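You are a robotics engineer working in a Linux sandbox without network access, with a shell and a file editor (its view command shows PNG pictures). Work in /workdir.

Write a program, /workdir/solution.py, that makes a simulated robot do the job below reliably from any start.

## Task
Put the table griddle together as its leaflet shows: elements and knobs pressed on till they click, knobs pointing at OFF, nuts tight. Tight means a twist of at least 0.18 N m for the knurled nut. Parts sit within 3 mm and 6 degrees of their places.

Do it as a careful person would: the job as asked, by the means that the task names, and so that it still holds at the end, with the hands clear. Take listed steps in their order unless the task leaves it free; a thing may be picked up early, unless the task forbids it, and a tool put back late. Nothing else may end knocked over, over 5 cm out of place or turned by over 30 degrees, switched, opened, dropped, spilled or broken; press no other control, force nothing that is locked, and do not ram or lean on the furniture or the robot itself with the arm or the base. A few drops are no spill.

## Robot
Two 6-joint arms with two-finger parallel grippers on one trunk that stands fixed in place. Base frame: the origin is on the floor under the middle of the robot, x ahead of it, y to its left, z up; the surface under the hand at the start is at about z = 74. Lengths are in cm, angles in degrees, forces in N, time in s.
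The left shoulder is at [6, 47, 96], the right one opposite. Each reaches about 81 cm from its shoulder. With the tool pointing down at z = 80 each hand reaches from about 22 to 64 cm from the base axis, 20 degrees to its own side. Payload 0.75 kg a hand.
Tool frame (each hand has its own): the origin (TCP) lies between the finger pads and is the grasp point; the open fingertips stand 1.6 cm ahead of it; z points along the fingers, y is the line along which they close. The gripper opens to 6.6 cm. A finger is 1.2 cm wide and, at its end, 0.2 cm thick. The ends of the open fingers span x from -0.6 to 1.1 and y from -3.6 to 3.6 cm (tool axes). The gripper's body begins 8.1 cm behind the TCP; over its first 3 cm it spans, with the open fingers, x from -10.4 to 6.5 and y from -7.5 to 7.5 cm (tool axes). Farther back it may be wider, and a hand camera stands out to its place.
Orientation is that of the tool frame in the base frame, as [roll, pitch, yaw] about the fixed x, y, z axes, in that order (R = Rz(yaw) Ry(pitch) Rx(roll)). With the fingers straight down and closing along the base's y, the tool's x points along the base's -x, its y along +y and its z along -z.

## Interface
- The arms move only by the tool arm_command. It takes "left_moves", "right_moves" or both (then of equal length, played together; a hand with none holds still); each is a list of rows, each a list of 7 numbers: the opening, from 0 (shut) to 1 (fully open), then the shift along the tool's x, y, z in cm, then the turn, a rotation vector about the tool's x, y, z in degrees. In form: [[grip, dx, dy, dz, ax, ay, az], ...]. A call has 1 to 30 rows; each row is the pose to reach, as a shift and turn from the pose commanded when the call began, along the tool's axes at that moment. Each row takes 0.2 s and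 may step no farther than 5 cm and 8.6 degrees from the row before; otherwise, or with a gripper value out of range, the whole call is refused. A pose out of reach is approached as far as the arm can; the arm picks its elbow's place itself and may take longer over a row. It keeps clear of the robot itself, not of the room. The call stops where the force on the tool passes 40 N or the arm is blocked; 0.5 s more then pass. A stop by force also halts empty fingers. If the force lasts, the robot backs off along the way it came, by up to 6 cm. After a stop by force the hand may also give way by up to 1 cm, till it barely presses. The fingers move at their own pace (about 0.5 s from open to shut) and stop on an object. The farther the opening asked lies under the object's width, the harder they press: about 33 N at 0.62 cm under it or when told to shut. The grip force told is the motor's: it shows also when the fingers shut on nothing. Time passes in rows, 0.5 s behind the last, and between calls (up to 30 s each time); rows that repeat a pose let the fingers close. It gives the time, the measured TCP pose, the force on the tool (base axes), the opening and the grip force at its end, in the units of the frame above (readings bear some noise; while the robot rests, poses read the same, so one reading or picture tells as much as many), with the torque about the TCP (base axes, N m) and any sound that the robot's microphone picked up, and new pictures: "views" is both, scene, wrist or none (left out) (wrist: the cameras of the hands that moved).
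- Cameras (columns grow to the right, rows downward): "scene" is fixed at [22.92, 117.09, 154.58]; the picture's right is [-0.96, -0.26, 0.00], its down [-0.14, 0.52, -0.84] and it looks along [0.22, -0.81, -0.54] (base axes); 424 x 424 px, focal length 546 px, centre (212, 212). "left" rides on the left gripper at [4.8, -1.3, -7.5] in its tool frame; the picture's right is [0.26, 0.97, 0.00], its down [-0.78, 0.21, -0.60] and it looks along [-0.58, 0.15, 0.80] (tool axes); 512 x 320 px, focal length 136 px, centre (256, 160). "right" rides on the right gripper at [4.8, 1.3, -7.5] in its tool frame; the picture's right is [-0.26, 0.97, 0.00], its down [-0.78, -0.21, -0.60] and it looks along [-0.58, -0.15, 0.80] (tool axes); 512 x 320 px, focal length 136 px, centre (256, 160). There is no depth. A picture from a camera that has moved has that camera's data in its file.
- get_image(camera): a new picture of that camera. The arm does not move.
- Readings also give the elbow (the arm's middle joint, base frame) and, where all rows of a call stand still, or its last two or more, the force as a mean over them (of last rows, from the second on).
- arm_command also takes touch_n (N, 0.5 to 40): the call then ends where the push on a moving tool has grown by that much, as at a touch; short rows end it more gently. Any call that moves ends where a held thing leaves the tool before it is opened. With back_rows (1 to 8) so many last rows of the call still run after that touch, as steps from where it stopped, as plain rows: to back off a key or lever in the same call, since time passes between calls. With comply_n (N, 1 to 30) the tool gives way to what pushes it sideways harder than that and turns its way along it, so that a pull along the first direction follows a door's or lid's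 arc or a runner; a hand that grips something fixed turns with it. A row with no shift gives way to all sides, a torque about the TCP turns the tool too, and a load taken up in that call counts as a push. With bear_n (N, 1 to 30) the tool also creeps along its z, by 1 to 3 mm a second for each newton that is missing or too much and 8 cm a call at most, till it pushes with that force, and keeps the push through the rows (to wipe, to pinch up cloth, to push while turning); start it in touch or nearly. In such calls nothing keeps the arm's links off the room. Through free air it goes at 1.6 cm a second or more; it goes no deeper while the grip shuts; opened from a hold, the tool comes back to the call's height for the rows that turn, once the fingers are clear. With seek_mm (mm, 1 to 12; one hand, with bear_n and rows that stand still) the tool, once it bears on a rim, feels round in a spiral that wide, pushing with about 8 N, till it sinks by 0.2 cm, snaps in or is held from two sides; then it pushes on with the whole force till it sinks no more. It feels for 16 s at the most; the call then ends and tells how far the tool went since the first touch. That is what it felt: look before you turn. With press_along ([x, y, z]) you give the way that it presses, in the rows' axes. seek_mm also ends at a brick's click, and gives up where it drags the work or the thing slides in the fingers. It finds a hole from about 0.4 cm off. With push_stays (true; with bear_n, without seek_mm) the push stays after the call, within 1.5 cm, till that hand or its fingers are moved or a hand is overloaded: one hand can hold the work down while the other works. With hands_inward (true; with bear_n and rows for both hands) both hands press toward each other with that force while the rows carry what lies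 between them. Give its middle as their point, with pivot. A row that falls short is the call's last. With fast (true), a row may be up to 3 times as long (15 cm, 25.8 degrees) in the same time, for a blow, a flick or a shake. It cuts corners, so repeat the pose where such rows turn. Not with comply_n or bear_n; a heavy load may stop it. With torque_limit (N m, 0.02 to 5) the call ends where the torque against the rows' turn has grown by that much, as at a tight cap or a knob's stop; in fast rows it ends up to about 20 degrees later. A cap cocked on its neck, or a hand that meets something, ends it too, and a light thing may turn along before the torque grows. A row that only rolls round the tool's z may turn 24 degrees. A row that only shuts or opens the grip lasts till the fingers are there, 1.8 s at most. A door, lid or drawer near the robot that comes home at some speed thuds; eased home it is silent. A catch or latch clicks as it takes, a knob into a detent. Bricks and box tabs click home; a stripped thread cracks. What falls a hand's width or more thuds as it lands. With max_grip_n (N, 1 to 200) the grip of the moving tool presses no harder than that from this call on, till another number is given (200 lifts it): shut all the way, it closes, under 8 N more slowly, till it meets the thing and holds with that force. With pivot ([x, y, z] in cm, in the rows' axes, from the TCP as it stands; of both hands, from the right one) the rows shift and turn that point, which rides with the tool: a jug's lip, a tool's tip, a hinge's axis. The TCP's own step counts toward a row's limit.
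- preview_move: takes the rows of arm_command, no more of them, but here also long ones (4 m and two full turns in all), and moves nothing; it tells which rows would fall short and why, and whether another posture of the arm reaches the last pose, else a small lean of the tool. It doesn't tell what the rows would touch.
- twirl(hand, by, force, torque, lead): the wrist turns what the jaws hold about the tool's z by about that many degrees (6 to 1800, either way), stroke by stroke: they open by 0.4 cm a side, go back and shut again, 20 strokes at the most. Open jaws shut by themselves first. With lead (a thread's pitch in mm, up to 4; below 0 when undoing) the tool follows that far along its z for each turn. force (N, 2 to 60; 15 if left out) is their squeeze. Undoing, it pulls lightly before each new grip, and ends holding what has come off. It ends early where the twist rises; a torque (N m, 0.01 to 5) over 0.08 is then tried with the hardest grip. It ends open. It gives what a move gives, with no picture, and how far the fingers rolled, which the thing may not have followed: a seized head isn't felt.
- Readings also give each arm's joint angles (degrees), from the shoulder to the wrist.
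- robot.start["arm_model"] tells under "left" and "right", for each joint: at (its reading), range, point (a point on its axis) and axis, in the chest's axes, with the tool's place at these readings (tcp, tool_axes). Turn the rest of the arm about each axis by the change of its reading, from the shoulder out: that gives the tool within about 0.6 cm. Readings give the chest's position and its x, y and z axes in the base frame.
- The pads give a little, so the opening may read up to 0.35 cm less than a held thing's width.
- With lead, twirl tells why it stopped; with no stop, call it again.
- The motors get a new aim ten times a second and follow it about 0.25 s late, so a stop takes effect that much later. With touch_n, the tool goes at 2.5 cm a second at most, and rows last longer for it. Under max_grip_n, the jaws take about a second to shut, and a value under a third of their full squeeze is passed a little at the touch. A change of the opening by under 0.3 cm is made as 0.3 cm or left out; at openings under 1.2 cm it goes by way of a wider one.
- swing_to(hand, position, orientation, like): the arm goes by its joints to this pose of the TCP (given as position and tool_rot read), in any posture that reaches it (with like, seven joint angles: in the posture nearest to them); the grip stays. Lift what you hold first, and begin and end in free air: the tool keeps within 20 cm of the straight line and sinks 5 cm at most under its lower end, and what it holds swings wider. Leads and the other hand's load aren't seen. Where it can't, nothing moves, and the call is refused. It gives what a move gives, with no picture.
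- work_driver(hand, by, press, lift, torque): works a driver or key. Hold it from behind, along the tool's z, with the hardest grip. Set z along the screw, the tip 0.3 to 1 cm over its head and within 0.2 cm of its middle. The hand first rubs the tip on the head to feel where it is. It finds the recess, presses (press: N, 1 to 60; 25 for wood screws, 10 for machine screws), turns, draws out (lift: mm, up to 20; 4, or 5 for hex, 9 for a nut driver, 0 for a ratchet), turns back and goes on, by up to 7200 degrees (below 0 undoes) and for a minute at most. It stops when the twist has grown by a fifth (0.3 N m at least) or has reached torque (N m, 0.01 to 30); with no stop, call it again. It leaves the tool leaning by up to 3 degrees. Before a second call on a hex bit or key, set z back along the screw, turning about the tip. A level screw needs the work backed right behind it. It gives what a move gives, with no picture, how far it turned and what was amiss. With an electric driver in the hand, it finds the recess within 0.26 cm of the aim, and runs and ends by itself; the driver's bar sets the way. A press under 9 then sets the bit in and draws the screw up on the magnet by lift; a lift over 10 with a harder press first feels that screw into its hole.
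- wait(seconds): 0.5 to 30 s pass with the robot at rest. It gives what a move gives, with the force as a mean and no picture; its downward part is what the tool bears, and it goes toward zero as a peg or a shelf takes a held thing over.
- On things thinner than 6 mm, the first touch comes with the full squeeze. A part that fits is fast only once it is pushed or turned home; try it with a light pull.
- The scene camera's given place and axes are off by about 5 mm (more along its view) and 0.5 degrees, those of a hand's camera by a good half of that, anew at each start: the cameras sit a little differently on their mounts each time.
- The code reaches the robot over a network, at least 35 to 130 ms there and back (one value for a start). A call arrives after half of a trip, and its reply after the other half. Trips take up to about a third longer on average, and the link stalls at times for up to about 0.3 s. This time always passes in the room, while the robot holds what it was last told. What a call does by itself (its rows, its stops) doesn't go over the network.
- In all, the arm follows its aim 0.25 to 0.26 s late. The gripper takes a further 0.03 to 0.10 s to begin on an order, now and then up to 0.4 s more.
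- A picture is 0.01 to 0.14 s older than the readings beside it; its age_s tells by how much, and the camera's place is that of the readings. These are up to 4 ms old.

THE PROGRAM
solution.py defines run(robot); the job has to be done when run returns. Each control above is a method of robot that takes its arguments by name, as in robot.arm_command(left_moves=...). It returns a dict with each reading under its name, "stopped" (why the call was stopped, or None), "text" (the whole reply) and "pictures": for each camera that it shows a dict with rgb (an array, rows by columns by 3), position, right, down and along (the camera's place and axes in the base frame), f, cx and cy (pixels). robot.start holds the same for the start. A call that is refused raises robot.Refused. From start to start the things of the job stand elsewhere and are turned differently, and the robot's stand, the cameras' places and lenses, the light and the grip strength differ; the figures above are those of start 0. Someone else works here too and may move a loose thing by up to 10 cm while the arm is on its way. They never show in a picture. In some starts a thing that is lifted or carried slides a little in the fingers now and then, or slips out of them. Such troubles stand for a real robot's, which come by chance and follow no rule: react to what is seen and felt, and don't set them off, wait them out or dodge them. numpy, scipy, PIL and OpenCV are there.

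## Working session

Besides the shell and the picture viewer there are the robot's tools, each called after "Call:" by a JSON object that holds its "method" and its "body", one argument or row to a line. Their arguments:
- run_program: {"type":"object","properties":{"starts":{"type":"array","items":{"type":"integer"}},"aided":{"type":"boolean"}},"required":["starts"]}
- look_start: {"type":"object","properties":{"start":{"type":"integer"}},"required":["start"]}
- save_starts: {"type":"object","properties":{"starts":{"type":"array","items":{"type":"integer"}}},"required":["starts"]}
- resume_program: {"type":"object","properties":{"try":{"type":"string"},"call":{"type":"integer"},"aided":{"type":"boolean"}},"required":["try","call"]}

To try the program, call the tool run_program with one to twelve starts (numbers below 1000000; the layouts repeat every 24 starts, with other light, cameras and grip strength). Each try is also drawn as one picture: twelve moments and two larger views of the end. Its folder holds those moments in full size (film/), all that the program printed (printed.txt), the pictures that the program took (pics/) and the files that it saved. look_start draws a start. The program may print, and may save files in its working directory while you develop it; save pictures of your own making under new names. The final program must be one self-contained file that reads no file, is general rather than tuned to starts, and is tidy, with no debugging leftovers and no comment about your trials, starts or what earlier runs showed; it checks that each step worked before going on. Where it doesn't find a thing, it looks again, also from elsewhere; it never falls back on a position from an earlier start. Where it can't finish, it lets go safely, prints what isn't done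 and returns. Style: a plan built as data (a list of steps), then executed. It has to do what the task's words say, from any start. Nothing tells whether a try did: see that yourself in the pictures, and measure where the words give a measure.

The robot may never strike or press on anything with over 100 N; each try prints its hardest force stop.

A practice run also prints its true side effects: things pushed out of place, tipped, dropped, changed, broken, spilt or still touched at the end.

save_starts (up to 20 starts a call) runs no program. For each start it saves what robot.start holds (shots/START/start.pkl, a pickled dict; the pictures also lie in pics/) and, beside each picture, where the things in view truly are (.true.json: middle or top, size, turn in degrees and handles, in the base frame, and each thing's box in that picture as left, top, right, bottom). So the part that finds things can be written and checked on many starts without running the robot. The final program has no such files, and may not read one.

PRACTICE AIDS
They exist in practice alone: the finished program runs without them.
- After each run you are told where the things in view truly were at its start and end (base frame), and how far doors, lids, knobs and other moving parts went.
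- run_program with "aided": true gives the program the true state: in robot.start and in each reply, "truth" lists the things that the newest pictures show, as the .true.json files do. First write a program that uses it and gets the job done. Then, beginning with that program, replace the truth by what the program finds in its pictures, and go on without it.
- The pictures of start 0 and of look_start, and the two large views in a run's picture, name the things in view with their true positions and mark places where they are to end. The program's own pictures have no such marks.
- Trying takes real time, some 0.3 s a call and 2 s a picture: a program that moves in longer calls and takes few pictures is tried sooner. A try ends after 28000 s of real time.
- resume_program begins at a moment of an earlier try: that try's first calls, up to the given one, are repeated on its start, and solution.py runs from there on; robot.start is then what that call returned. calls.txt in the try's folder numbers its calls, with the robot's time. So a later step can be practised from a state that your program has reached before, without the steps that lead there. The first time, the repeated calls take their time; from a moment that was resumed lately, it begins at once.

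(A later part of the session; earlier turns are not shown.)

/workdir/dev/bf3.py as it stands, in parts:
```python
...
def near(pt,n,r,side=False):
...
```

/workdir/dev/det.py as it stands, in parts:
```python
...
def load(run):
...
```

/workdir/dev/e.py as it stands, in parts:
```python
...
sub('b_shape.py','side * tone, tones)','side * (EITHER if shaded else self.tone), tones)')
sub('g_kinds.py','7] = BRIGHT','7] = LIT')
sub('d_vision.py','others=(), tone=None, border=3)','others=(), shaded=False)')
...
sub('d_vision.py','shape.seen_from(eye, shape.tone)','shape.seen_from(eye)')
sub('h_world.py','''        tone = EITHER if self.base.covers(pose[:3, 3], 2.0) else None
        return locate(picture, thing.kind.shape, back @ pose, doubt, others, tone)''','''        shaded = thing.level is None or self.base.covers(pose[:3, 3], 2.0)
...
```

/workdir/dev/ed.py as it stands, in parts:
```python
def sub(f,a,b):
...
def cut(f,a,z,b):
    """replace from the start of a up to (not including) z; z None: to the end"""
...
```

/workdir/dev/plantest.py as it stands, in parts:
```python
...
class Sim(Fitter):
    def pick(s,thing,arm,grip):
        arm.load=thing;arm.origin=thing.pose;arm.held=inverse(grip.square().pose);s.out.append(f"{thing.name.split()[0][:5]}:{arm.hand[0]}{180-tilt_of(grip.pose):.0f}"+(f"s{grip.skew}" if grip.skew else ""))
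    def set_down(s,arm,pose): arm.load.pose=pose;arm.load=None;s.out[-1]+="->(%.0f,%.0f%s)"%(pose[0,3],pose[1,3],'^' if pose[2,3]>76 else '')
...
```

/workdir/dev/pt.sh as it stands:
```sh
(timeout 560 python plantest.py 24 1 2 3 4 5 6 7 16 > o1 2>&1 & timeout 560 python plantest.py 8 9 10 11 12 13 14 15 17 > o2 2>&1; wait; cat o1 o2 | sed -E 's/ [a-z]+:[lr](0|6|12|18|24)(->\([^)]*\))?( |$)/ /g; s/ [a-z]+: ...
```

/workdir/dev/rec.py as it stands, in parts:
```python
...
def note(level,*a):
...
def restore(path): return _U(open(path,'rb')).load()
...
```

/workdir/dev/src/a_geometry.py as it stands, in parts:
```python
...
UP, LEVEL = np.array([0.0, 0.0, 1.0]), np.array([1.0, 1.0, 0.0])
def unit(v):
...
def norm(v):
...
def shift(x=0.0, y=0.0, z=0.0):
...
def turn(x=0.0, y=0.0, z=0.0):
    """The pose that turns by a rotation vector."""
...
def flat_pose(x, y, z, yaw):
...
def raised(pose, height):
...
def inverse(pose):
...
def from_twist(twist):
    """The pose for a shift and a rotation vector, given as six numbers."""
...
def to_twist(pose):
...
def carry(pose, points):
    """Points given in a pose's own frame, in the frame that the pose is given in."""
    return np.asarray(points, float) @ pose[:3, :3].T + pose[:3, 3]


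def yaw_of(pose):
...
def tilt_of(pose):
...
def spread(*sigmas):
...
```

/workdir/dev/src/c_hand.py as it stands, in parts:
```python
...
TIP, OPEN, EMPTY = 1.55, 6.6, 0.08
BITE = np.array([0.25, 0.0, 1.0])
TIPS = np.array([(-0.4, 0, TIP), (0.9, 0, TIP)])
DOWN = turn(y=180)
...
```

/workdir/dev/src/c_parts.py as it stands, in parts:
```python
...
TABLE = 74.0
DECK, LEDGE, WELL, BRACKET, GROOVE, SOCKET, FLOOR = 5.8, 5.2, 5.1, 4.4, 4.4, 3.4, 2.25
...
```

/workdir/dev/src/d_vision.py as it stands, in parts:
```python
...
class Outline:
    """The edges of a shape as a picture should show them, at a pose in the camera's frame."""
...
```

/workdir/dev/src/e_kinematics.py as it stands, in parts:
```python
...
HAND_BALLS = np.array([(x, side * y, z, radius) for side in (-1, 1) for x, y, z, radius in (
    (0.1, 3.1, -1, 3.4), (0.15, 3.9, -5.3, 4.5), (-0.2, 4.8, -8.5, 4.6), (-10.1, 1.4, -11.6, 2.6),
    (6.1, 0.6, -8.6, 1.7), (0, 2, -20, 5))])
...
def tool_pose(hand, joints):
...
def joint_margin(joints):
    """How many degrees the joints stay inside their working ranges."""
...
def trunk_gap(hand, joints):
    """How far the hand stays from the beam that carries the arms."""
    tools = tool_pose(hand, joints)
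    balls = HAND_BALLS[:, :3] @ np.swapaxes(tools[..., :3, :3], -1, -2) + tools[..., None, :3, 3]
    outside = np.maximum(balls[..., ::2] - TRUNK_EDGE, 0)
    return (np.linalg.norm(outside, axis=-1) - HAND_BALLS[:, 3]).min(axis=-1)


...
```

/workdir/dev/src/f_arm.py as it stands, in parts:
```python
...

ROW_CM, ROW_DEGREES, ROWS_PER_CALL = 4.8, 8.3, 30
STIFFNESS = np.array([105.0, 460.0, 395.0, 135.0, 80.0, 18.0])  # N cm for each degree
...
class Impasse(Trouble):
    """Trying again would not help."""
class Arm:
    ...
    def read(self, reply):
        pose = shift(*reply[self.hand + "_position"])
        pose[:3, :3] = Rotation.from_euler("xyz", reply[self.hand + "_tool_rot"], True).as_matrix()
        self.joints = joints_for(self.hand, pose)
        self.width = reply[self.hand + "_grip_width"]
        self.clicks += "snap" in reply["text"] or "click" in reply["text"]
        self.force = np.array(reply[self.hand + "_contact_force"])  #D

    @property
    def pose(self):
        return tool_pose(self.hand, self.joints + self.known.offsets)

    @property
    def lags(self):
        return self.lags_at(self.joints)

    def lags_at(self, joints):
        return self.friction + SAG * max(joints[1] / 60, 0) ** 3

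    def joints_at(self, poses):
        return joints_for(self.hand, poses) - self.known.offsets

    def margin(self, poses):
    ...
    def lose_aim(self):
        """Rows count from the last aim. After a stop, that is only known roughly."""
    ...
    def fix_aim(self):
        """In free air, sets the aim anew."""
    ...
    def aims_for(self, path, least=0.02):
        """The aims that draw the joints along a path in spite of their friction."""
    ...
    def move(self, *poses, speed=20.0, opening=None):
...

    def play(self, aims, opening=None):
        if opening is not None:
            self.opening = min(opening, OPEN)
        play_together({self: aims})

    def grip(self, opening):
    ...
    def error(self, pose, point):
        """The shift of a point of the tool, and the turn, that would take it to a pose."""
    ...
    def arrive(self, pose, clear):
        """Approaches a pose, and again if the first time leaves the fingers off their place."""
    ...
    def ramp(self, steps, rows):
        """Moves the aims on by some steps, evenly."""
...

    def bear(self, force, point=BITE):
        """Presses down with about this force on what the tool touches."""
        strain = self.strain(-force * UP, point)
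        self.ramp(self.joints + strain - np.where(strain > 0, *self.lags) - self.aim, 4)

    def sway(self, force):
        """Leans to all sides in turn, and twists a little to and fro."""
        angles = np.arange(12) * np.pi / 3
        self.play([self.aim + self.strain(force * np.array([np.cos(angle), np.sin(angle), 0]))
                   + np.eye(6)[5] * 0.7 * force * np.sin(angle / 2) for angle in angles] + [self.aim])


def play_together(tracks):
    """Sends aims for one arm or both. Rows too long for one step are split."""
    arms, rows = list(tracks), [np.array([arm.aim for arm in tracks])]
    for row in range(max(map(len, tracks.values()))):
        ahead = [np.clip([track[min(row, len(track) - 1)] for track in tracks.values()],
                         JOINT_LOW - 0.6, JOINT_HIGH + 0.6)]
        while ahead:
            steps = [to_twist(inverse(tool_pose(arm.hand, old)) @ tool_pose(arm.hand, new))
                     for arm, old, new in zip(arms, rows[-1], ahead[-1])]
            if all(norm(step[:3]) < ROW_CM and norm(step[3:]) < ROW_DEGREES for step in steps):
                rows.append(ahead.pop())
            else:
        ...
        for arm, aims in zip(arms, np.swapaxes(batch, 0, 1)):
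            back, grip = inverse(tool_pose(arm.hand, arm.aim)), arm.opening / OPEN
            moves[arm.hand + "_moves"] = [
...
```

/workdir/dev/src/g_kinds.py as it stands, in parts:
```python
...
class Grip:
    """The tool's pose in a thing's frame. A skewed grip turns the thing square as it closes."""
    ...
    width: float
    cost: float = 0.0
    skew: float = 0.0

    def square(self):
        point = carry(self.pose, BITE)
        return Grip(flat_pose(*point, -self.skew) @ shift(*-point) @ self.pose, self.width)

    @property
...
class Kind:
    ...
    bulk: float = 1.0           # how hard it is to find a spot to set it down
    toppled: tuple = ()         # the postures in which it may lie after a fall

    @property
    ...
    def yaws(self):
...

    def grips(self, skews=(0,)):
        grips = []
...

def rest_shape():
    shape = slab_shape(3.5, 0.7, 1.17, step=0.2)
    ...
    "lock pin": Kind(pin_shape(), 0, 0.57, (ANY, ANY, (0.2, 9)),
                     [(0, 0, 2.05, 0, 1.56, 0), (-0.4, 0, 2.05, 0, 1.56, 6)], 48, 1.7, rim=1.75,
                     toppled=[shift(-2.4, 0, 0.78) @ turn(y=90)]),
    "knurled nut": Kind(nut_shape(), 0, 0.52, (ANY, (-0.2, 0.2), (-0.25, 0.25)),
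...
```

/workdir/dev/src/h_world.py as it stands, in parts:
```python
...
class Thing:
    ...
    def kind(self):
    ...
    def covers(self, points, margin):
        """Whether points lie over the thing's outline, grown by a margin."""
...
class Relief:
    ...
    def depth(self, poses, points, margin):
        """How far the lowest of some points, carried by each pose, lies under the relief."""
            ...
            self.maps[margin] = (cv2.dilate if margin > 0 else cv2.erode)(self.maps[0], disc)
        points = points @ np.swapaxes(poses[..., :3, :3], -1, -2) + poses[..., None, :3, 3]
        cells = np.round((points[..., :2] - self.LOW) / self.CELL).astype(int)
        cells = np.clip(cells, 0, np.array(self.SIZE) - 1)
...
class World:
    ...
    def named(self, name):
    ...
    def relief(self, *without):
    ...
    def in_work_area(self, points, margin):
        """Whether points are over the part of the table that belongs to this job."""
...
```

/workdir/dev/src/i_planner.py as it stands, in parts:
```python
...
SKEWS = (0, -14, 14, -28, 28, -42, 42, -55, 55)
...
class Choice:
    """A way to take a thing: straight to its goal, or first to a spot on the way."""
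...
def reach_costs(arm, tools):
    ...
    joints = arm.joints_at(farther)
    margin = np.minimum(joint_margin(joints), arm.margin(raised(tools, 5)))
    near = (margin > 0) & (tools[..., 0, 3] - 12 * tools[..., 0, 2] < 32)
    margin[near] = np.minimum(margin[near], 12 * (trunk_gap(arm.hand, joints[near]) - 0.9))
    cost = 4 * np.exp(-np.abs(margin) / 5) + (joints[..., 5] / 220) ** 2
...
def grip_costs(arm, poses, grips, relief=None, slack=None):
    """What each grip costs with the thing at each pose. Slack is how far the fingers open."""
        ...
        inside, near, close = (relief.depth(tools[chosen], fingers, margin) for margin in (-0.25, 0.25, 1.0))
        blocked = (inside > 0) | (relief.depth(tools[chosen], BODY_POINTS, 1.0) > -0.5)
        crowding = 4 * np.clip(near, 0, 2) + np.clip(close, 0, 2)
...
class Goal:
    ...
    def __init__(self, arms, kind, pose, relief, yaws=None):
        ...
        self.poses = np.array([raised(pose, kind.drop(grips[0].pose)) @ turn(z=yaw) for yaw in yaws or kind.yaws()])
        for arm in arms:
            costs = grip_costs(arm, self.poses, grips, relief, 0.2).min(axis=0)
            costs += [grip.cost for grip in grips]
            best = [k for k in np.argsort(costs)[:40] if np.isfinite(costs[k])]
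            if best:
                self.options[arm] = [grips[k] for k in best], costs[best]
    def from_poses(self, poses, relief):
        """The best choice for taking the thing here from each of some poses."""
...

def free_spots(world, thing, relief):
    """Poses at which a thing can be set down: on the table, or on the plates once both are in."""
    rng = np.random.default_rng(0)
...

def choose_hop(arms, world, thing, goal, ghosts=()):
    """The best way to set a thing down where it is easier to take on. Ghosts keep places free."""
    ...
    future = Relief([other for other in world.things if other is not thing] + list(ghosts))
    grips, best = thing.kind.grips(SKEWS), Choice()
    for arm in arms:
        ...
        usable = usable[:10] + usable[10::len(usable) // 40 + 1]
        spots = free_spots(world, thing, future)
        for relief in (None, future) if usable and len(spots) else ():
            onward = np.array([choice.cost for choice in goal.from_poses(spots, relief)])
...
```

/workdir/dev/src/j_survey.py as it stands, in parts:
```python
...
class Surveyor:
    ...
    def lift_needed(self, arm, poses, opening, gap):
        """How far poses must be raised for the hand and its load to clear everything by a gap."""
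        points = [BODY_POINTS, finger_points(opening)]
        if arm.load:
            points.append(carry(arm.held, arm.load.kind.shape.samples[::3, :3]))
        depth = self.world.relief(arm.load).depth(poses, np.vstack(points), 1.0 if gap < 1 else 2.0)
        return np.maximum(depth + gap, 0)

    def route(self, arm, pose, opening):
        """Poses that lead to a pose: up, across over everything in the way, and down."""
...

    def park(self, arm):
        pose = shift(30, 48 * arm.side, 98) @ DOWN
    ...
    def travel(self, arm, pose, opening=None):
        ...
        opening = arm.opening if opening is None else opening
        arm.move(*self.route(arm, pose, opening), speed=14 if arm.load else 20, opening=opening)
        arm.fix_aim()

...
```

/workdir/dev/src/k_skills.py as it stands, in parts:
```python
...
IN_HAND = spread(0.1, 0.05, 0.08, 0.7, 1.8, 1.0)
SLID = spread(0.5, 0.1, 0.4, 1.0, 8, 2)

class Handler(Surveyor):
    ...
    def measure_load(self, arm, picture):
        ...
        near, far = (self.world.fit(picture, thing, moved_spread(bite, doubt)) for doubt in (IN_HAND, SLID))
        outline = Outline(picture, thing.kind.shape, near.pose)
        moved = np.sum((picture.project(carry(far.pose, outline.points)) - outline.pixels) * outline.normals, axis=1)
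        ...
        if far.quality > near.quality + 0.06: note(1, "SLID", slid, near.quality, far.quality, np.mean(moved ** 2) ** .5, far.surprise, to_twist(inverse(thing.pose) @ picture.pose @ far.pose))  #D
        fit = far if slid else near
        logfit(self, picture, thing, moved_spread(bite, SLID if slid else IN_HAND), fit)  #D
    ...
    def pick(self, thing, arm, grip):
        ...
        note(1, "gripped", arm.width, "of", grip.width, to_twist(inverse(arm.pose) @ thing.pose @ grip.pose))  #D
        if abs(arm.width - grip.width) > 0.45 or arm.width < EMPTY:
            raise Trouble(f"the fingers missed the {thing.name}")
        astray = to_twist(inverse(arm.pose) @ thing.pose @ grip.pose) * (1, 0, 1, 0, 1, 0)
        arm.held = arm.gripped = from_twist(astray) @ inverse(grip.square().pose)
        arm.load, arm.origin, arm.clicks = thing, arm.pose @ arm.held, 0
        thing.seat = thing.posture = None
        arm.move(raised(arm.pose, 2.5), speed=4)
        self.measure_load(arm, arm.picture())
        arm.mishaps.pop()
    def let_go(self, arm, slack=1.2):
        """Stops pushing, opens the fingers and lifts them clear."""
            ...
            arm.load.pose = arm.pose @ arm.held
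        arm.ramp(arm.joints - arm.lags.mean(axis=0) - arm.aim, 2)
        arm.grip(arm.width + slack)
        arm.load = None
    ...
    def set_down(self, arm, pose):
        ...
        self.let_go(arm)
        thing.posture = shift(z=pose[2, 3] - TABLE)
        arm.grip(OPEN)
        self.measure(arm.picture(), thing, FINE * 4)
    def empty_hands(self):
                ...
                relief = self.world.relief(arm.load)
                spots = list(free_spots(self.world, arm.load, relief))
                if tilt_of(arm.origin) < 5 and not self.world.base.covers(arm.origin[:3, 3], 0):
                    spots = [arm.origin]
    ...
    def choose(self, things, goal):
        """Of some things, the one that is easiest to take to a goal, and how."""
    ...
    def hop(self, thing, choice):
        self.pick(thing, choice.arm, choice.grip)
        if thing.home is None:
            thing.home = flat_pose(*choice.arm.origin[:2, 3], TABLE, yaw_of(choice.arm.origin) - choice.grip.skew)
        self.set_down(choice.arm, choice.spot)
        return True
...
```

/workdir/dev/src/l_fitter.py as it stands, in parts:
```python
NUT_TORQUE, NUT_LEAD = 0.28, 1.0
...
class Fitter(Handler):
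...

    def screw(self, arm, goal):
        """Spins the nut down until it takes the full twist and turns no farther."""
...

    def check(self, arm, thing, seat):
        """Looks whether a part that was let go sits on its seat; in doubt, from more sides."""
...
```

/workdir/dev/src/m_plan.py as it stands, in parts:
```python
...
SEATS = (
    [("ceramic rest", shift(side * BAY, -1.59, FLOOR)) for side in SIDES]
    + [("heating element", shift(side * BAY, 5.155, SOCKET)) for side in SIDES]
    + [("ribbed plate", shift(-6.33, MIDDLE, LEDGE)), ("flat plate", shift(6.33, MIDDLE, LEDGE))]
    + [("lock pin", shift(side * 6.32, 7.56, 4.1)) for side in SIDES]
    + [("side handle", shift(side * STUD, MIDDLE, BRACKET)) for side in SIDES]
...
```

View /workdir/v/a.png

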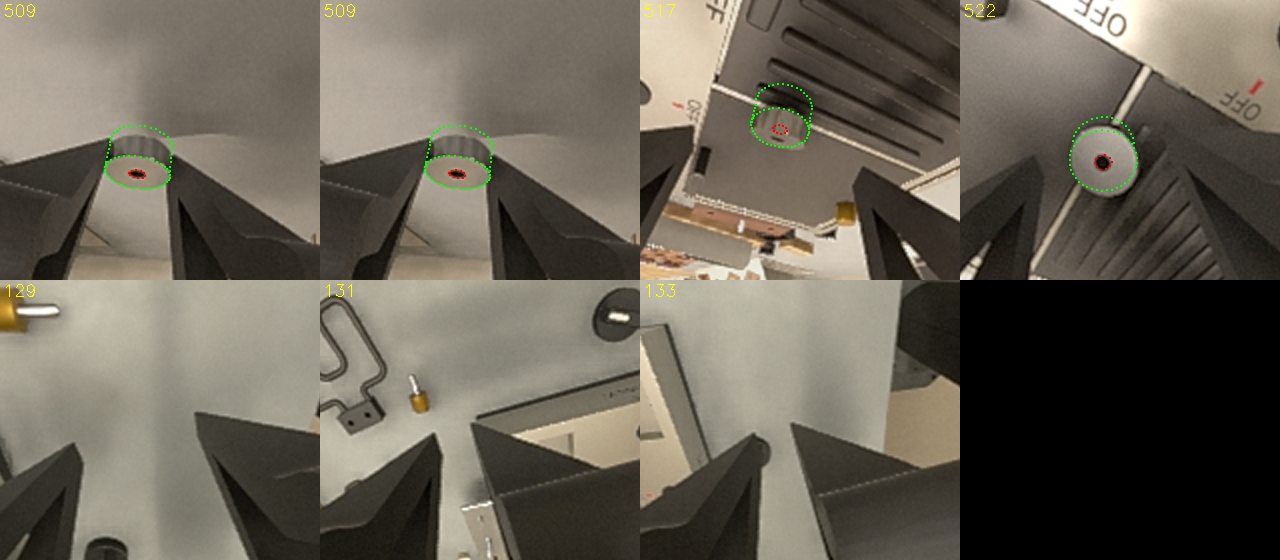

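```bash
cd /workdir/dev && python - <<'E'
from ed import *
# ---- toppled postures with their own bites
sub('g_kinds.py','''    toppled: tuple = ()         # the postures in which it may lie after a fall
''','''    toppled: tuple = ()         # the postures in which it may lie after a fall, with their bites
''')
cut('g_kinds.py','    def grips(self','def rest_shape','''    def postures(self):
        return [np.eye(4)] + [posture for posture, _ in self.toppled]

    def grips(self, skews=(0,), posture=0):
        """The grips for one of its postures."""
        grips, is_round = [], not self.period and not posture
        for (x, y, height, yaw, width, cost), side, lean, skew in itertools.product(
                self.toppled[posture - 1][1] if posture else self.bites, self.yaws() if is_round else (0, 180),
                np.arange(-self.lean, self.lean + 1, 6), (0,) if is_round else skews):
            bite = BITE * (0.2 if self.fixing == "screw" else 1, 1, 1)
            pose = flat_pose(x, y, 0, yaw + side + skew) @ turn(y=lean) @ DOWN @ shift(*-bite)
            pose = inverse(self.postures()[posture]) @ raised(pose, height - carry(pose, TIPS)[:, 2].min())
            grips.append(Grip(pose, width, cost + (lean / 24) ** 2 + abs(skew) / 6, skew, self.postures()[posture][2, :3]))
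        return grips


''')
sub('g_kinds.py','''    skew: float = 0.0

    def square(self):
        point = carry(self.pose, BITE)
        return Grip(flat_pose(*point, -self.skew) @ shift(*-point) @ self.pose, self.width)''','''    skew: float = 0.0
    up: np.ndarray = field(default_factory=UP.copy)

    def square(self):
        point = carry(self.pose, BITE)
        return Grip(shift(*point) @ turn(*-self.skew * self.up) @ shift(*-point) @ self.pose, self.width)''')
sub('g_kinds.py','''[(0, 0, 2.05, 0, 1.56, 0), (-0.4, 0, 2.05, 0, 1.56, 6)], 48, 1.7, rim=1.75,
                     toppled=[shift(-2.4, 0, 0.78) @ turn(y=90)]),''','''[(0, 0, 2.05, 0, 1.56, 0)], 48, 1.7, rim=1.75,
                     toppled=[(shift(-2.6, 0, 0.78) @ turn(y=90), [(0, 0, 0.2, 0, 1.56, 0)])]),''')
sub('i_planner.py','''        for arm in arms:
            costs = grip_costs(arm, self.poses, grips, relief, 0.2).min(axis=0)
            costs += [grip.cost for grip in grips]
            best = [k for k in np.argsort(costs)[:40] if np.isfinite(costs[k])]
''','''        upright = len(grips)
        grips += [grip for posture in range(len(kind.toppled)) for grip in kind.grips(posture=posture + 1)]
        for arm in arms:
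            costs = grip_costs(arm, self.poses, grips, relief, 0.2).min(axis=0)
            costs += [grip.cost for grip in grips]
            best = [k for rank, k in enumerate(np.argsort(costs))
                    if np.isfinite(costs[k]) and (rank < 40 or k >= upright)]
''')
sub('i_planner.py','''    margin = np.minimum(joint_margin(joints), arm.margin(raised(tools, 5)))
''','''    margin = np.minimum(joint_margin(joints), arm.margin(raised(tools, 5)))
    margin[tools[..., 2, 2] > -0.55] = 0
''')
sub('i_planner.py','blocked = (inside > 0) |','blocked = (inside > (0 if slack is None else 0.3)) |')
cut('i_planner.py','''    """Poses at which a thing can be set down''','def choose_hop','''    """Poses at which a thing can be set down: on the table, or on the flat plate once it is in."""
    rng = np.random.default_rng(0)
    outline = carry(posture, thing.kind.shape.samples[::2, :3]) * LEVEL
    spots = np.array([flat_pose(x, y, TABLE, rng.uniform(0, 360))
                      for x in np.arange(23, 72, 1.2) for y in np.arange(-56, 56, 1.2)])
    spots = spots[world.in_work_area(carry(spots, outline), 1.8).all(axis=1)
                  & (relief.depth(spots, outline, 2.25) < 0.05)]
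    flat, ribbed = (world.named(name)[0] for name in ("flat plate", "ribbed plate"))
    if flat.seat is not None:
        upper = np.array([flat.pose @ flat_pose(x, y, DECK - LEDGE, rng.uniform(0, 360))
                          for x in np.arange(-5, 5.1, 0.25) for y in np.arange(-3, 4.1, 0.7)])
        spots = np.concatenate([spots, upper[~ribbed.covers(carry(upper, outline), 0).any(axis=1)
                                             & (relief.depth(upper, outline, 1.0) < 0.5)]])
    return spots @ posture


''')
sub('i_planner.py','def free_spots(world, thing, relief):','def free_spots(world, thing, relief, posture):')
sub('a_geometry.py','''    return np.asarray(points, float) @ pose[:3, :3].T + pose[:3, 3]''','''    offset = pose[:3, 3] if pose.ndim == 2 else pose[..., None, :3, 3]
    return np.asarray(points, float) @ np.swapaxes(pose[..., :3, :3], -1, -2) + offset''')
sub('h_world.py','''        points = points @ np.swapaxes(poses[..., :3, :3], -1, -2) + poses[..., None, :3, 3]
''','''        points = carry(poses, points)
''')
sub('e_kinematics.py','''    tools = tool_pose(hand, joints)
    balls = HAND_BALLS[:, :3] @ np.swapaxes(tools[..., :3, :3], -1, -2) + tools[..., None, :3, 3]
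''','''    balls = carry(tool_pose(hand, joints), HAND_BALLS[:, :3])
''')
sub('i_planner.py','''    grips, best = thing.kind.grips(SKEWS), Choice()''','''    grips, best = thing.kind.grips(SKEWS, thing.lie), Choice()
    places = np.concatenate([free_spots(world, thing, future, thing.kind.postures()[k]) for k in {0, thing.lie}])''')
sub('i_planner.py','''        spots = free_spots(world, thing, future)
''','''        spots = places
''')
sub('h_world.py','''    @property
    def resting_pose''','''    @property
    def lie(self):
        """Which of its kind's postures it is nearest to."""
        return int(np.argmax([posture[2, :3] @ self.pose[2, :3] for posture in self.kind.postures()]))

    @property
    def resting_pose''')
sub('k_skills.py','''        thing.posture = shift(z=pose[2, 3] - TABLE)
''','''        posture = thing.kind.postures()[thing.lie]
        thing.posture = raised(posture, pose[2, 3] - posture[2, 3] - TABLE)
''')
sub('k_skills.py','''                spots = list(free_spots(self.world, arm.load, relief))
''','''                spots = list(free_spots(self.world, arm.load, relief, arm.load.kind.postures()[arm.load.lie]))
''')
# ---- in-hand slide
cut('k_skills.py','        outline = Outline(picture, thing.kind.shape, near.pose)','        fit = far if slid','''        change = to_twist(inverse(near.pose @ bite) @ far.pose @ bite)
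        slid = (far.quality > max(near.quality + 0.08, thing.kind.sure) and far.surprise < 3.8
                and change @ np.linalg.solve(IN_HAND, change) > 9)
        if far.quality > near.quality + 0.07: note(1, "SLID", slid, near.quality, far.quality, far.surprise, change)  #D
''')
sub('k_skills.py','SLID = spread(0.5, 0.1, 0.4, 1.0, 8, 2)','SLID = spread(0.55, 0.1, 0.4, 3, 8, 3)')
sub('k_skills.py','''        if abs(arm.width - grip.width) > 0.45 or arm.width < EMPTY:''','''        if not -0.45 < arm.width - grip.width < (0.9 if grip.skew else 0.45) or arm.width < EMPTY:''')
sub('k_skills.py','''        arm.held = arm.gripped = from_twist(astray) @ inverse(grip.square().pose)''','''        taken = grip if arm.width > grip.width + 0.15 else grip.square()
        arm.held = arm.gripped = from_twist(astray) @ inverse(taken.pose)''')
sub('k_skills.py','''        arm.load, arm.origin, arm.clicks = thing, arm.pose @ arm.held, 0
''','''        arm.load, arm.origin, arm.clicks = thing, arm.pose @ arm.held, 0
        if thing.home is None:
            thing.home = thing.resting_pose
''')
sub('k_skills.py','''        if thing.home is None:
            thing.home = flat_pose(*choice.arm.origin[:2, 3], TABLE, yaw_of(choice.arm.origin) - choice.grip.skew)
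''','')
s=open('plantest.py').read().replace("arm.origin=thing.pose;","thing.home=thing.pose if thing.home is None else thing.home;");open('plantest.py','w').write(s)
# ---- carrying route
sub('j_survey.py','''    def park(self, arm):''','''    def carrying_route(self, arm, pose):
        """Poses that keep a load low, and as far as can be off the table's edge and other things."""
        line = tool_pose(arm.hand, np.array([arm.joints] + arm.line(arm.joints, arm.joints_at(pose), 7))
                         + arm.known.offsets)
        aside = unit(np.cross((pose - arm.pose)[:3, 3], UP))
        bow = np.minimum(1.5 * np.sin(np.linspace(0, np.pi, len(line))), 1)[:, None] * aside
        outline, routes = carry(arm.held, arm.load.kind.shape.samples[::3, :3]), []
        for width in (0, -3, 3, -6, 6, -10, 10, -15, 15):
            poses = line.copy()
            poses[:, :3, 3] += width * bow
            steps = np.linalg.norm(np.diff(carry(poses, outline)[..., :2], axis=0), axis=-1).max(axis=1)
            way = np.r_[0, np.cumsum(steps)]
            least = poses[:, 2, 3] - 20 + self.lift_needed(arm, raised(poses, -20), arm.width, 1.8)
            least[[0, -1]] = np.maximum(least, poses[:, 2, 3])[[0, -1]]
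            poses[:, 2, 3] = (least - 1.2 * np.maximum(np.abs(way - way[:, None]) - 1, 0)).max(axis=1)
            middles = carry(poses, outline).mean(axis=1)
            risk = 1 + (middles[:, 2] - TABLE) / 3 * (1 + 2 * sum(
                ~self.world.in_work_area(middles, margin) for margin in (0, 2, 4, 6, 8, 10, 12)))
            routes.append((risk[1:] @ steps + 1e3 * np.maximum(1 - arm.margin(poses), 0).sum()
                           + 1e4 * np.maximum(1 - trunk_gap(arm.hand, arm.joints_at(poses)), 0).sum(), poses))
        return [*min(routes, key=lambda route: route[0])[1], pose]

    def park(self, arm):''')
sub('j_survey.py','''        arm.move(*self.route(arm, pose, opening), speed=14 if arm.load else 20, opening=opening)
''','''        if arm.load:
            arm.glide(self.carrying_route(arm, pose), 10)
        else:
            arm.move(*self.route(arm, pose, opening), opening=opening)
''')
sub('f_arm.py','''    def play(self, aims, opening=None):
        if opening is not None:
            self.opening = min(opening, OPEN)
''','''    def glide(self, poses, speed):
        """Goes along closely spaced poses, speeding up and slowing down gently."""
        poses = np.array([self.pose, *poses])
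        steps = [to_twist(inverse(a) @ b) for a, b in zip(poses, poses[1:])]
        rows = np.cumsum([0] + [max(norm(step[:3]) / (0.2 * speed), norm(step[3:]) / 7, 1e-6) for step in steps])
        paces = np.r_[0.25, 0.5, 0.75, np.ones(max(int(rows[-1]) - 2, 0)), 0.75, 0.5, 0.25, 0]
        times = np.cumsum(paces) / paces.sum() * rows[-1]
        self.play(self.aims_for(np.array([np.interp(times, rows, joint) for joint in self.joints_at(poses).T]).T))

    def play(self, aims, opening=None):
        if opening is not None:
            self.opening = opening
''')
sub('f_arm.py','arm.opening / OPEN','min(arm.opening / OPEN, 1.0)')
sub('f_arm.py','''            if all(norm(step[:3]) < ROW_CM and norm(step[3:]) < ROW_DEGREES for step in steps):''','''            if all(norm(step[:3]) < ROW_CM and norm(step[3:]) < (ROW_DEGREES if norm(step[:5]) > 1e-6 else ROW_ROLL)
                   for step in steps):''')
sub('f_arm.py','ROW_CM, ROW_DEGREES, ROWS_PER_CALL = 4.8, 8.3, 30','ROW_CM, ROW_DEGREES, ROW_ROLL, ROWS_PER_CALL = 4.8, 8.3, 23.0, 30\nROLL = np.eye(6)[5]')
sub('f_arm.py','np.eye(6)[5] * 0.7','ROLL * 0.7')
# ---- nut
cut('l_fitter.py','    def screw','    def check','''    def spin(self, arm, goal):
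        """Runs the nut down by one long stroke in a light grip; returns the twist that it took."""
        arm.grip(4.0)
        if norm(arm.error(goal, UP)[:3] * (0.7, 0.7, 1)) > 0.3 or not arm.aim_known:
            self.let_go(arm, 0)
            arm.fix_aim()
            arm.move(raised(goal, 2.5))
            arm.arrive(goal, 1.5)
        arm.ramp(ROLL * (-155 - arm.aim[5]), 14)
        arm.grip(2.2)
        arm.ramp(ROLL * 310, 18)
        note(1, "spin", -arm.error(goal, UP)[:3], arm.width, (arm.aim - arm.joints)[5])  #D
        return (arm.aim - arm.joints)[5] * STIFFNESS[5] / 100

    def screw(self, arm, goal):
        """Spins the nut down, and tightens it until it takes the full twist and turns no farther."""
        arm.relax()
        arm.load.pose, arm.load = arm.pose @ arm.held, None
        for stroke in range(14):
            if self.spin(arm, goal) > NUT_TORQUE and stroke > 4 or stroke > 7:
                arm.grip(4.0)
                arm.ramp(ROLL * (-60 - arm.aim[5]), 10)
                reply = self.robot.twirl(hand=arm.hand, by=90, force=60, torque=NUT_TORQUE, lead=NUT_LEAD)
                arm.read(reply)
                arm.lose_aim()
                arm.opening = arm.width
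                note(1, "twirl", -arm.error(goal, UP)[:3], arm.width, reply["fingers rolled"], reply["stopped"])  #D
                if "torque" in (reply["stopped"] or "") and reply["fingers rolled"] < 45:
                    return
        raise Impasse("the nut does not get tight")

''')
sub('f_arm.py','''    def bear(self''','''    def relax(self):
        """Stops pushing."""
        self.ramp(self.joints - self.lags.mean(axis=0) - self.aim, 2)

    def bear(self''')
sub('k_skills.py','        arm.ramp(arm.joints - arm.lags.mean(axis=0) - arm.aim, 2)\n','        arm.relax()\n')
E
for s in 42 43; do cp ../runs/025_start$s/state_1.pkl w/$s.pkl; done; python build.py; cat > t.py <<'E'
from lib import *
w=restore('w/42.pkl')[0];p=w.world.named('lock pin');t=min(p,key=lambda t:t.pose[1,3])
P=t.kind.postures()[1];t.posture=P
goal=w.goal('lock pin',SEATS[7][1],flat_pose(38,-4,74,-85))
for yaw in (-20,70,160,250):
    t.pose=flat_pose(43,-17.4,74,yaw)@P;t0=time.time()
    c=choose_hop(w.arms,w.world,t,goal);print(yaw,c.cost,c.arm and (c.arm.hand,180-tilt_of(t.pose@c.grip.pose),c.grip.skew,c.spot[:3,3],tilt_of(c.spot)),goal.from_poses([t.pose],w.world.relief(t))[0].cost,time.time()-t0)
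E
python t.py; timeout 500 python plantest.py 42 43 5 6 1 | sed -E 's/ [a-z]+:[lr](0|6|12|18|24)(->\([^)]*\))?( |$)/ /g; s/ [a-z]+:[lr](0|6|12|18|24)(->\([^)]*\))?( |$)/ /g;s/ [a-z]+:[lr](0|6|12|18|24)(->\([^)]*\))?( |$)/ /g;s/ [a-z]+:[lr](0|6|12|18|24)(->\([^)]*\))?( |$)/ /g'
```

```text
2426 lines
-20 9.297670854512635 ('right', np.float64(6.0), 0, array([ 36.42, -16.17,  74.78]), np.float64(90.0)) 4.758353878835509 0.406463623046875
70 8.089478047814653 ('right', np.float64(0.0), 0, array([ 36.42, -16.17,  74.78]), np.float64(90.0)) inf 0.38198375701904297
160 9.224609568665642 ('right', np.float64(6.0), 0, array([ 39.98, -13.65,  74.78]), np.float64(90.0)) 3.1394026504083135 0.40834593772888184
250 7.951305437738039 ('right', np.float64(8.537736562175269e-07), 0, array([ 39.98, -13.65,  74.78]), np.float64(90.0)) 2.8445860608400575 0.30573225021362305
42 (56,1,-90) cpu 13 picks 32 knob:r30->(70,-27) knob:l24s-14->(70,34) BASE(41,-2,-80) ceram:r30 heati:r30 heati:r12s42->(46,-26) BASE(39,-9,-90) flat:l36 lock:l30->(38,-12^) side:r30 knob:r30 BASE(56,1,-90) 
43 (57,6,-92) cpu 12 picks 32 knob:r30->(31,-28) pin:r30->(67,-24) BASE(43,3,-70) ceram:r36s14->(60,-16) heati:l42s-14->(54,21) BASE(39,-6,-90) flat:l30 lock:l42 side:l30->(39,-8^) knurl:l30->(39,-8^) short:r30 greas:l36 BASE(57,6,-92) pin:r30->(35,-1)
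5 (50,-10,-90) cpu 13 picks 29 BASE(34,-9,-90) ceram:r36->(49,-21) flat:l30 side:l42s42->(36,-14^) knurl:l36->(37,-11^) BASE(50,-10,-90) 
6 (52,-2,-95) cpu 15 picks 29 BASE(39,-3,-65) knurl:l36->(51,21) knurl:l42->(45,-9^) long:r30 BASE(52,-2,-95) 
1 (53,1,92) cpu 16 picks 29 BASE(38,-4,115) short:r0 BASE(53,1,92) 
```

```bash
cd /workdir/dev && cat > t.py <<'E'
from lib import *
w=restore('../runs/025_start43/state_7.pkl')[0]
for name,k in (('ribbed plate',4),('flat plate',5),('long guard',14)):
    t=w.world.named(name)[0];goal=w.goal(*SEATS[k]);t,c=w.choose([t],goal);a=c.arm
    a.joints=a.joints_at(raised(t.pose@c.grip.pose,2.5));a.aim=a.joints;a.load=t;a.held=inverse(c.grip.pose);t0=time.time()
    R=w.carrying_route(a,raised(goal.poses[grip_costs(a,goal.poses,[c.grip]).argmin()],3)@c.grip.pose)
    print(name,time.time()-t0,[(r@a.held)[:3,3].round(0).astype(int).tolist() for r in R[::2]])
    a.play=lambda aims:print(len(aims));a.glide(R,10);a.load=None
E
python t.py
```

```text
choose 0.13 [(0.3, 'left')]
ribbed plate 0.06644296646118164 [[40, 32, 78], [41, 30, 78], [42, 28, 78], [43, 25, 78], [43, 23, 78], [43, 20, 81], [43, 17, 83], [43, 15, 83], [44, 12, 82], [44, 9, 82], [44, 7, 82], [43, 4, 83], [42, 1, 82], [41, 0, 82]]
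24
choose 0.04 [(2.3, 'left')]
flat plate 0.06743764877319336 [[55, 34, 76], [55, 32, 76], [55, 29, 76], [55, 26, 76], [55, 24, 76], [54, 21, 79], [54, 18, 81], [53, 16, 82], [52, 13, 82], [51, 11, 82], [51, 8, 82], [50, 6, 82], [49, 3, 82], [48, 1, 82], [47, -2, 82], [46, -4, 82], [45, -7, 82], [44, -9, 82], [42, -12, 82], [41, -12, 82]]
31
choose 0.4 [(0.4, 'right')]
long guard 0.051972150802612305 [[51, -30, 78], [51, -28, 79], [50, -25, 79], [50, -23, 80], [50, -20, 82], [49, -18, 82], [49, -15, 82], [49, -12, 82], [49, -9, 82], [48, -7, 82], [48, -6, 82]]
18
```

Call:
{"method": "run_program", "body": {
  "starts": [44,45,46,47]
}}

```text
start 44: the program ran to its end; ended at 785 s after 447 calls; force stops 0; side effects: tg pin block was pushed out of place; picture: runs/026_start44/film.png
truly, at the start (base frame, cm): griddle base middle [56.1, -6.2, 77.5], turned -99.0 degrees; long splash guard middle [53.3, -41.9, 77.7], turned -4.0 degrees; grease cup middle [34.8, -20.2, 75.4], turned -52.0 degrees; ceramic rest middle [59.6, -30.9, 74.6], turned -82.0 degrees; ribbed plate middle [38.8, 22.0, 75.3], turned -91.0 degrees; lock pin middle [30.8, -7.8, 75.5], turned 122.0 degrees; side handle middle [41.1, 33.8, 74.7], turned 58.0 degrees; short splash guard middle [45.4, -44.5, 77.7], turned -4.0 degrees; ceramic rest middle [66.7, -36.0, 74.6], turned -167.0 degrees; flat plate middle [55.2, 22.6, 75.3], turned -89.0 degrees; lock pin middle [32.3, 9.8, 75.5], turned -4.0 degrees; side handle middle [75.6, 29.2, 74.7], turned -97.0 degrees; short splash guard middle [60.8, -45.7, 77.7], turned -4.0 degrees; heating element middle [38.5, -31.4, 74.7], turned -89.0 degrees; knurled nut middle [55.9, 35.7, 74.6], turned 120.0 degrees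; heating element middle [51.9, -31.2, 74.7], turned -90.0 degrees
truly, at the end (base frame, cm): griddle base middle [39.3, -7.3, 77.5], turned -90.0 degrees; long splash guard middle [53.3, -41.9, 77.7], turned -4.0 degrees; grease cup middle [32.4, -41.5, 75.4], turned 104.0 degrees; ribbed plate middle [41.4, -1.0, 80.5], turned -91.0 degrees; lock pin middle [46.9, -1.0, 79.7], turned 74.0 degrees; side handle middle [41.4, 8.7, 79.1], turned 90.0 degrees; short splash guard middle [45.4, -44.5, 77.7], turned -4.0 degrees; flat plate middle [41.2, -13.7, 80.5], turned -91.0 degrees; lock pin middle [46.8, -13.7, 79.7], turned 47.0 degrees; side handle middle [41.5, -16.6, 80.5], turned -158.0 degrees; short splash guard middle [60.8, -45.7, 77.7], turned -4.0 degrees; knurled nut middle [55.9, 35.7, 74.6], turned 120.0 degrees; knurled nut middle [67.3, 18.8, 74.6], turned -102.0 degrees; control knob middle [32.3, 33.0, 75.2], turned 47.0 degrees; control knob middle [61.2, 35.4, 75.2], turned -133.0 degrees; control knob middle [50.3, 35.3, 75.2], turned 5.0 degrees
Trying again: the flat plate does not sit right
Stopped, because no grip takes the side handle to its place. Not done: fit a side handle; fit a knurled nut; fit a knurled nut; fit a short guard; fit a short guard; fit a long guard; fit a grease cup; fit a knob; fit a knob; fit a knob; push the base back; put the pin block back

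start 45: the program ran to its end; ended at 229 s after 159 calls; force stops 0; side effects: none; picture: runs/026_start45/film.png
truly, at the start (base frame, cm): griddle base middle [54.3, 0.9, 77.5], turned -87.0 degrees; long splash guard middle [48.2, -37.4, 77.7], turned -3.0 degrees; grease cup middle [34.9, -16.5, 75.4], turned 110.0 degrees; ceramic rest middle [60.3, -27.2, 74.6], turned -102.0 degrees; ribbed plate middle [38.8, 27.0, 75.3], turned -91.0 degrees; lock pin middle [39.4, -0.8, 75.5], turned 91.0 degrees; side handle middle [34.7, 39.5, 74.7], turned -138.0 degrees; short splash guard middle [40.4, -40.3, 77.7], turned -3.0 degrees; ceramic rest middle [71.2, -39.1, 74.6], turned 150.0 degrees; flat plate middle [54.8, 27.0, 75.3], turned -89.0 degrees; lock pin middle [39.8, 7.6, 75.5], turned 178.0 degrees; side handle middle [48.6, 38.8, 74.7], turned -81.0 degrees; short splash guard middle [55.8, -41.0, 77.7], turned -3.0 degrees; heating element middle [38.4, -28.0, 74.7], turned 173.0 degrees; knurled nut middle [63.5, 41.0, 74.6], turned -72.0 degrees; heating element middle [50.6, -27.3, 74.7], turned -91.0 degrees
truly, at the end (base frame, cm): griddle base middle [54.3, 0.9, 77.5], turned -87.0 degrees; long splash guard middle [48.2, -37.4, 77.7], turned -3.0 degrees; grease cup middle [34.9, -16.5, 75.4], turned 110.0 degrees; ceramic rest middle [60.3, -27.2, 74.6], turned -102.0 degrees; ribbed plate middle [38.8, 27.0, 75.3], turned -91.0 degrees; lock pin middle [39.4, -0.8, 75.5], turned 91.0 degrees; side handle middle [34.7, 39.5, 74.7], turned -138.0 degrees; short splash guard middle [40.4, -40.3, 77.7], turned -3.0 degrees; ceramic rest middle [71.2, -39.1, 74.6], turned 150.0 degrees; flat plate middle [54.8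, 27.0, 75.3], turned -89.0 degrees; side handle middle [48.6, 38.8, 74.7], turned -81.0 degrees; short splash guard middle [55.8, -41.0, 77.7], turned -3.0 degrees; heating element middle [38.4, -28.0, 74.7], turned 173.0 degrees; knurled nut middle [63.5, 41.0, 74.6], turned -72.0 degrees; heating element middle [50.6, -27.3, 74.7], turned -91.0 degrees; knurled nut middle [71.8, 32.6, 74.6], turned -63.0 degrees
Stopped, because not found: knob. Not done: find the parts; draw the base within reach; fit a ceramic rest; fit a ceramic rest; fit a heating element; fit a heating element; draw the base within reach; fit a ribbed plate; fit a flat plate; fit a lock pin; fit a lock pin; fit a side handle; fit a side handle; fit a knurled nut; fit a knurled nut; fit a short guard; fit a short guard; fit a long guard; fit a grease cup; fit a knob; fit a knob; fit a knob; push the base back; put the pin block back

start 46: the program ran to its end; ended at 1223 s after 690 calls; force stops 0; side effects: tg pin block was pushed out of place; picture: runs/026_start46/film.png
truly, at the start (base frame, cm): griddle base middle [52.1, 0.6, 77.5], turned -96.0 degrees; long splash guard middle [42.0, -37.8, 77.7], turned -1.0 degrees; grease cup middle [33.9, -14.3, 75.4], turned 158.0 degrees; ceramic rest middle [71.4, -22.0, 74.6], turned 102.0 degrees; ribbed plate middle [33.4, 28.2, 75.3], turned -88.0 degrees; lock pin middle [35.8, 4.4, 75.5], turned -140.0 degrees; side handle middle [31.4, 39.7, 74.7], turned -97.0 degrees; short splash guard middle [34.3, -40.9, 77.7], turned -1.0 degrees; ceramic rest middle [60.6, -26.7, 74.6], turned -86.0 degrees; flat plate middle [50.0, 28.0, 75.3], turned -96.0 degrees; lock pin middle [26.3, -18.1, 75.5], turned -13.0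 degrees; side handle middle [46.1, 38.5, 74.7], turned -90.0 degrees; short splash guard middle [49.7, -41.1, 77.7], turned -1.0 degrees; heating element middle [32.3, -29.1, 74.7], turned -97.0 degrees; knurled nut middle [55.0, 39.7, 74.6], turned 159.0 degrees; heating element middle [51.0, -28.1, 74.7], turned -103.0 degrees
truly, at the end (base frame, cm): griddle base middle [35.7, -5.0, 77.5], turned -67.0 degrees; long splash guard middle [42.0, -37.8, 77.7], turned -1.0 degrees; grease cup middle [62.4, -38.8, 75.4], turned -17.0 degrees; ribbed plate middle [35.0, 1.7, 80.5], turned -67.0 degrees; lock pin middle [40.1, 3.8, 79.7], turned -168.0 degrees; side handle middle [43.7, -19.0, 79.1], turned -67.0 degrees; short splash guard middle [34.3, -40.9, 77.7], turned -1.0 degrees; flat plate middle [39.9, -10.0, 80.5], turned -67.0 degrees; lock pin middle [45.0, -8.0, 79.7], turned 20.0 degrees; side handle middle [31.3, 10.6, 79.1], turned -67.0 degrees; short splash guard middle [49.7, -41.1, 77.7], turned -1.0 degrees; knurled nut middle [31.4, 10.6, 80.4], turned 71.0 degrees; control knob middle [32.2, 17.3, 75.2], turned -48.0 degrees; control knob middle [41.9, -30.5, 75.2], turned 11.0 degrees; bun top middle [31.5, -48.6, 75.6], turned 90.0 degrees; bun top middle [39.8, -48.6, 75.6], turned 140.0 degrees
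Trying again: the arm stopped (stopped in row 15 (left hand): the held thing left the tool; the commanded pose is now the measured one)
Trying again: the arm stopped (stopped in row 6 (left hand): the held thing left the tool; the commanded pose is now the measured one)
Trying again: the arm stopped (stopped in row 5 (left hand): the held thing left the tool; the commanded pose is now the measured one)
Trying again: the arm stopped (stopped in row 5 (left hand): the held thing left the tool; the commanded pose is now the measured one)
Trying again: the arm stopped (stopped in row 7 (left hand): the held thing left the tool; the commanded pose is now the measured one)
Trying again: the arm stopped (stopped in row 4 (left hand): the held thing left the tool; the commanded pose is now the measured one)
Trying again: the arm stopped (stopped in row 5 (left hand): the held thing left the tool; the commanded pose is now the measured one)
Trying again: the arm stopped (stopped in row 5 (left hand): the held thing left the tool; the commanded pose is now the measured one)
Trying again: the arm stopped (stopped in row 5 (left hand): the held thing left the tool; the commanded pose is now the measured one)
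Trying again: the arm stopped (stopped in row 5 (left hand): the held thing left the tool; the commanded pose is now the measured one)
Stopped, because it did not work in several tries. Not done: fit a knurled nut; fit a knurled nut; fit a short guard; fit a short guard; fit a long guard; fit a grease cup; fit a knob; fit a knob; fit a knob; push the base back; put the pin block back

start 47: the program ran to its end; ended at 790 s after 440 calls; force stops 0; side effects: tg pin block was pushed out of place; picture: runs/026_start47/film.png
truly, at the start (base frame, cm): griddle base middle [53.4, -1.3, 77.5], turned -90.0 degrees; long splash guard middle [45.5, -36.5, 77.7], turned 6.0 degrees; grease cup middle [38.5, -4.3, 75.4], turned -20.0 degrees; ceramic rest middle [70.2, -28.6, 74.6], turned 103.0 degrees; ribbed plate middle [32.4, 27.4, 75.3], turned -91.0 degrees; lock pin middle [40.4, -9.8, 75.5], turned 163.0 degrees; side handle middle [32.3, 40.0, 74.7], turned -95.0 degrees; short splash guard middle [38.2, -40.5, 77.7], turned 6.0 degrees; ceramic rest middle [52.9, -24.6, 74.6], turned -152.0 degrees; flat plate middle [48.7, 26.0, 75.3], turned -106.0 degrees; lock pin middle [35.8, 2.2, 75.5], turned 156.0 degrees; side handle middle [64.0, 37.7, 74.7], turned -69.0 degrees; short splash guard middle [53.5, -38.9, 77.7], turned 6.0 degrees; heating element middle [30.2, -25.9, 74.7], turned 4.0 degrees; knurled nut middle [54.1, 39.0, 74.6], turned -121.0 degrees; heating element middle [42.7, -25.9, 74.7], turned -95.0 degrees
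truly, at the end (base frame, cm): griddle base middle [36.6, -2.8, 77.5], turned -80.0 degrees; long splash guard middle [45.5, -36.5, 77.7], turned 6.0 degrees; grease cup middle [60.0, -28.1, 75.4], turned -3.0 degrees; ribbed plate middle [37.5, 3.9, 80.5], turned -79.0 degrees; lock pin middle [45.2, -7.7, 79.7], turned -98.0 degrees; short splash guard middle [38.2, -40.5, 77.7], turned 6.0 degrees; flat plate middle [39.8, -8.7, 80.5], turned -79.0 degrees; lock pin middle [42.9, 4.8, 79.7], turned 135.0 degrees; side handle middle [39.1, -11.4, 80.5], turned -163.0 degrees; short splash guard middle [53.5, -38.9, 77.7], turned 6.0 degrees; knurled nut middle [54.1, 39.0, 74.6], turned -121.0 degrees; knurled nut middle [61.9, 22.4, 74.6], turned -75.0 degrees; control knob middle [61.0, 29.5, 75.2], turned 38.0 degrees; control knob middle [26.3, -35.4, 75.2], turned -63.0 degrees; bun top middle [31.5, -48.6, 75.6], turned 90.0 degrees; bun base middle [31.5, -57.0, 75.2], turned 90.0 degrees
Stopped, because no grip takes the side handle to its place. Not done: fit a side handle; fit a knurled nut; fit a knurled nut; fit a short guard; fit a short guard; fit a long guard; fit a grease cup; fit a knob; fit a knob; fit a knob; push the base back; put the pin block back
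```

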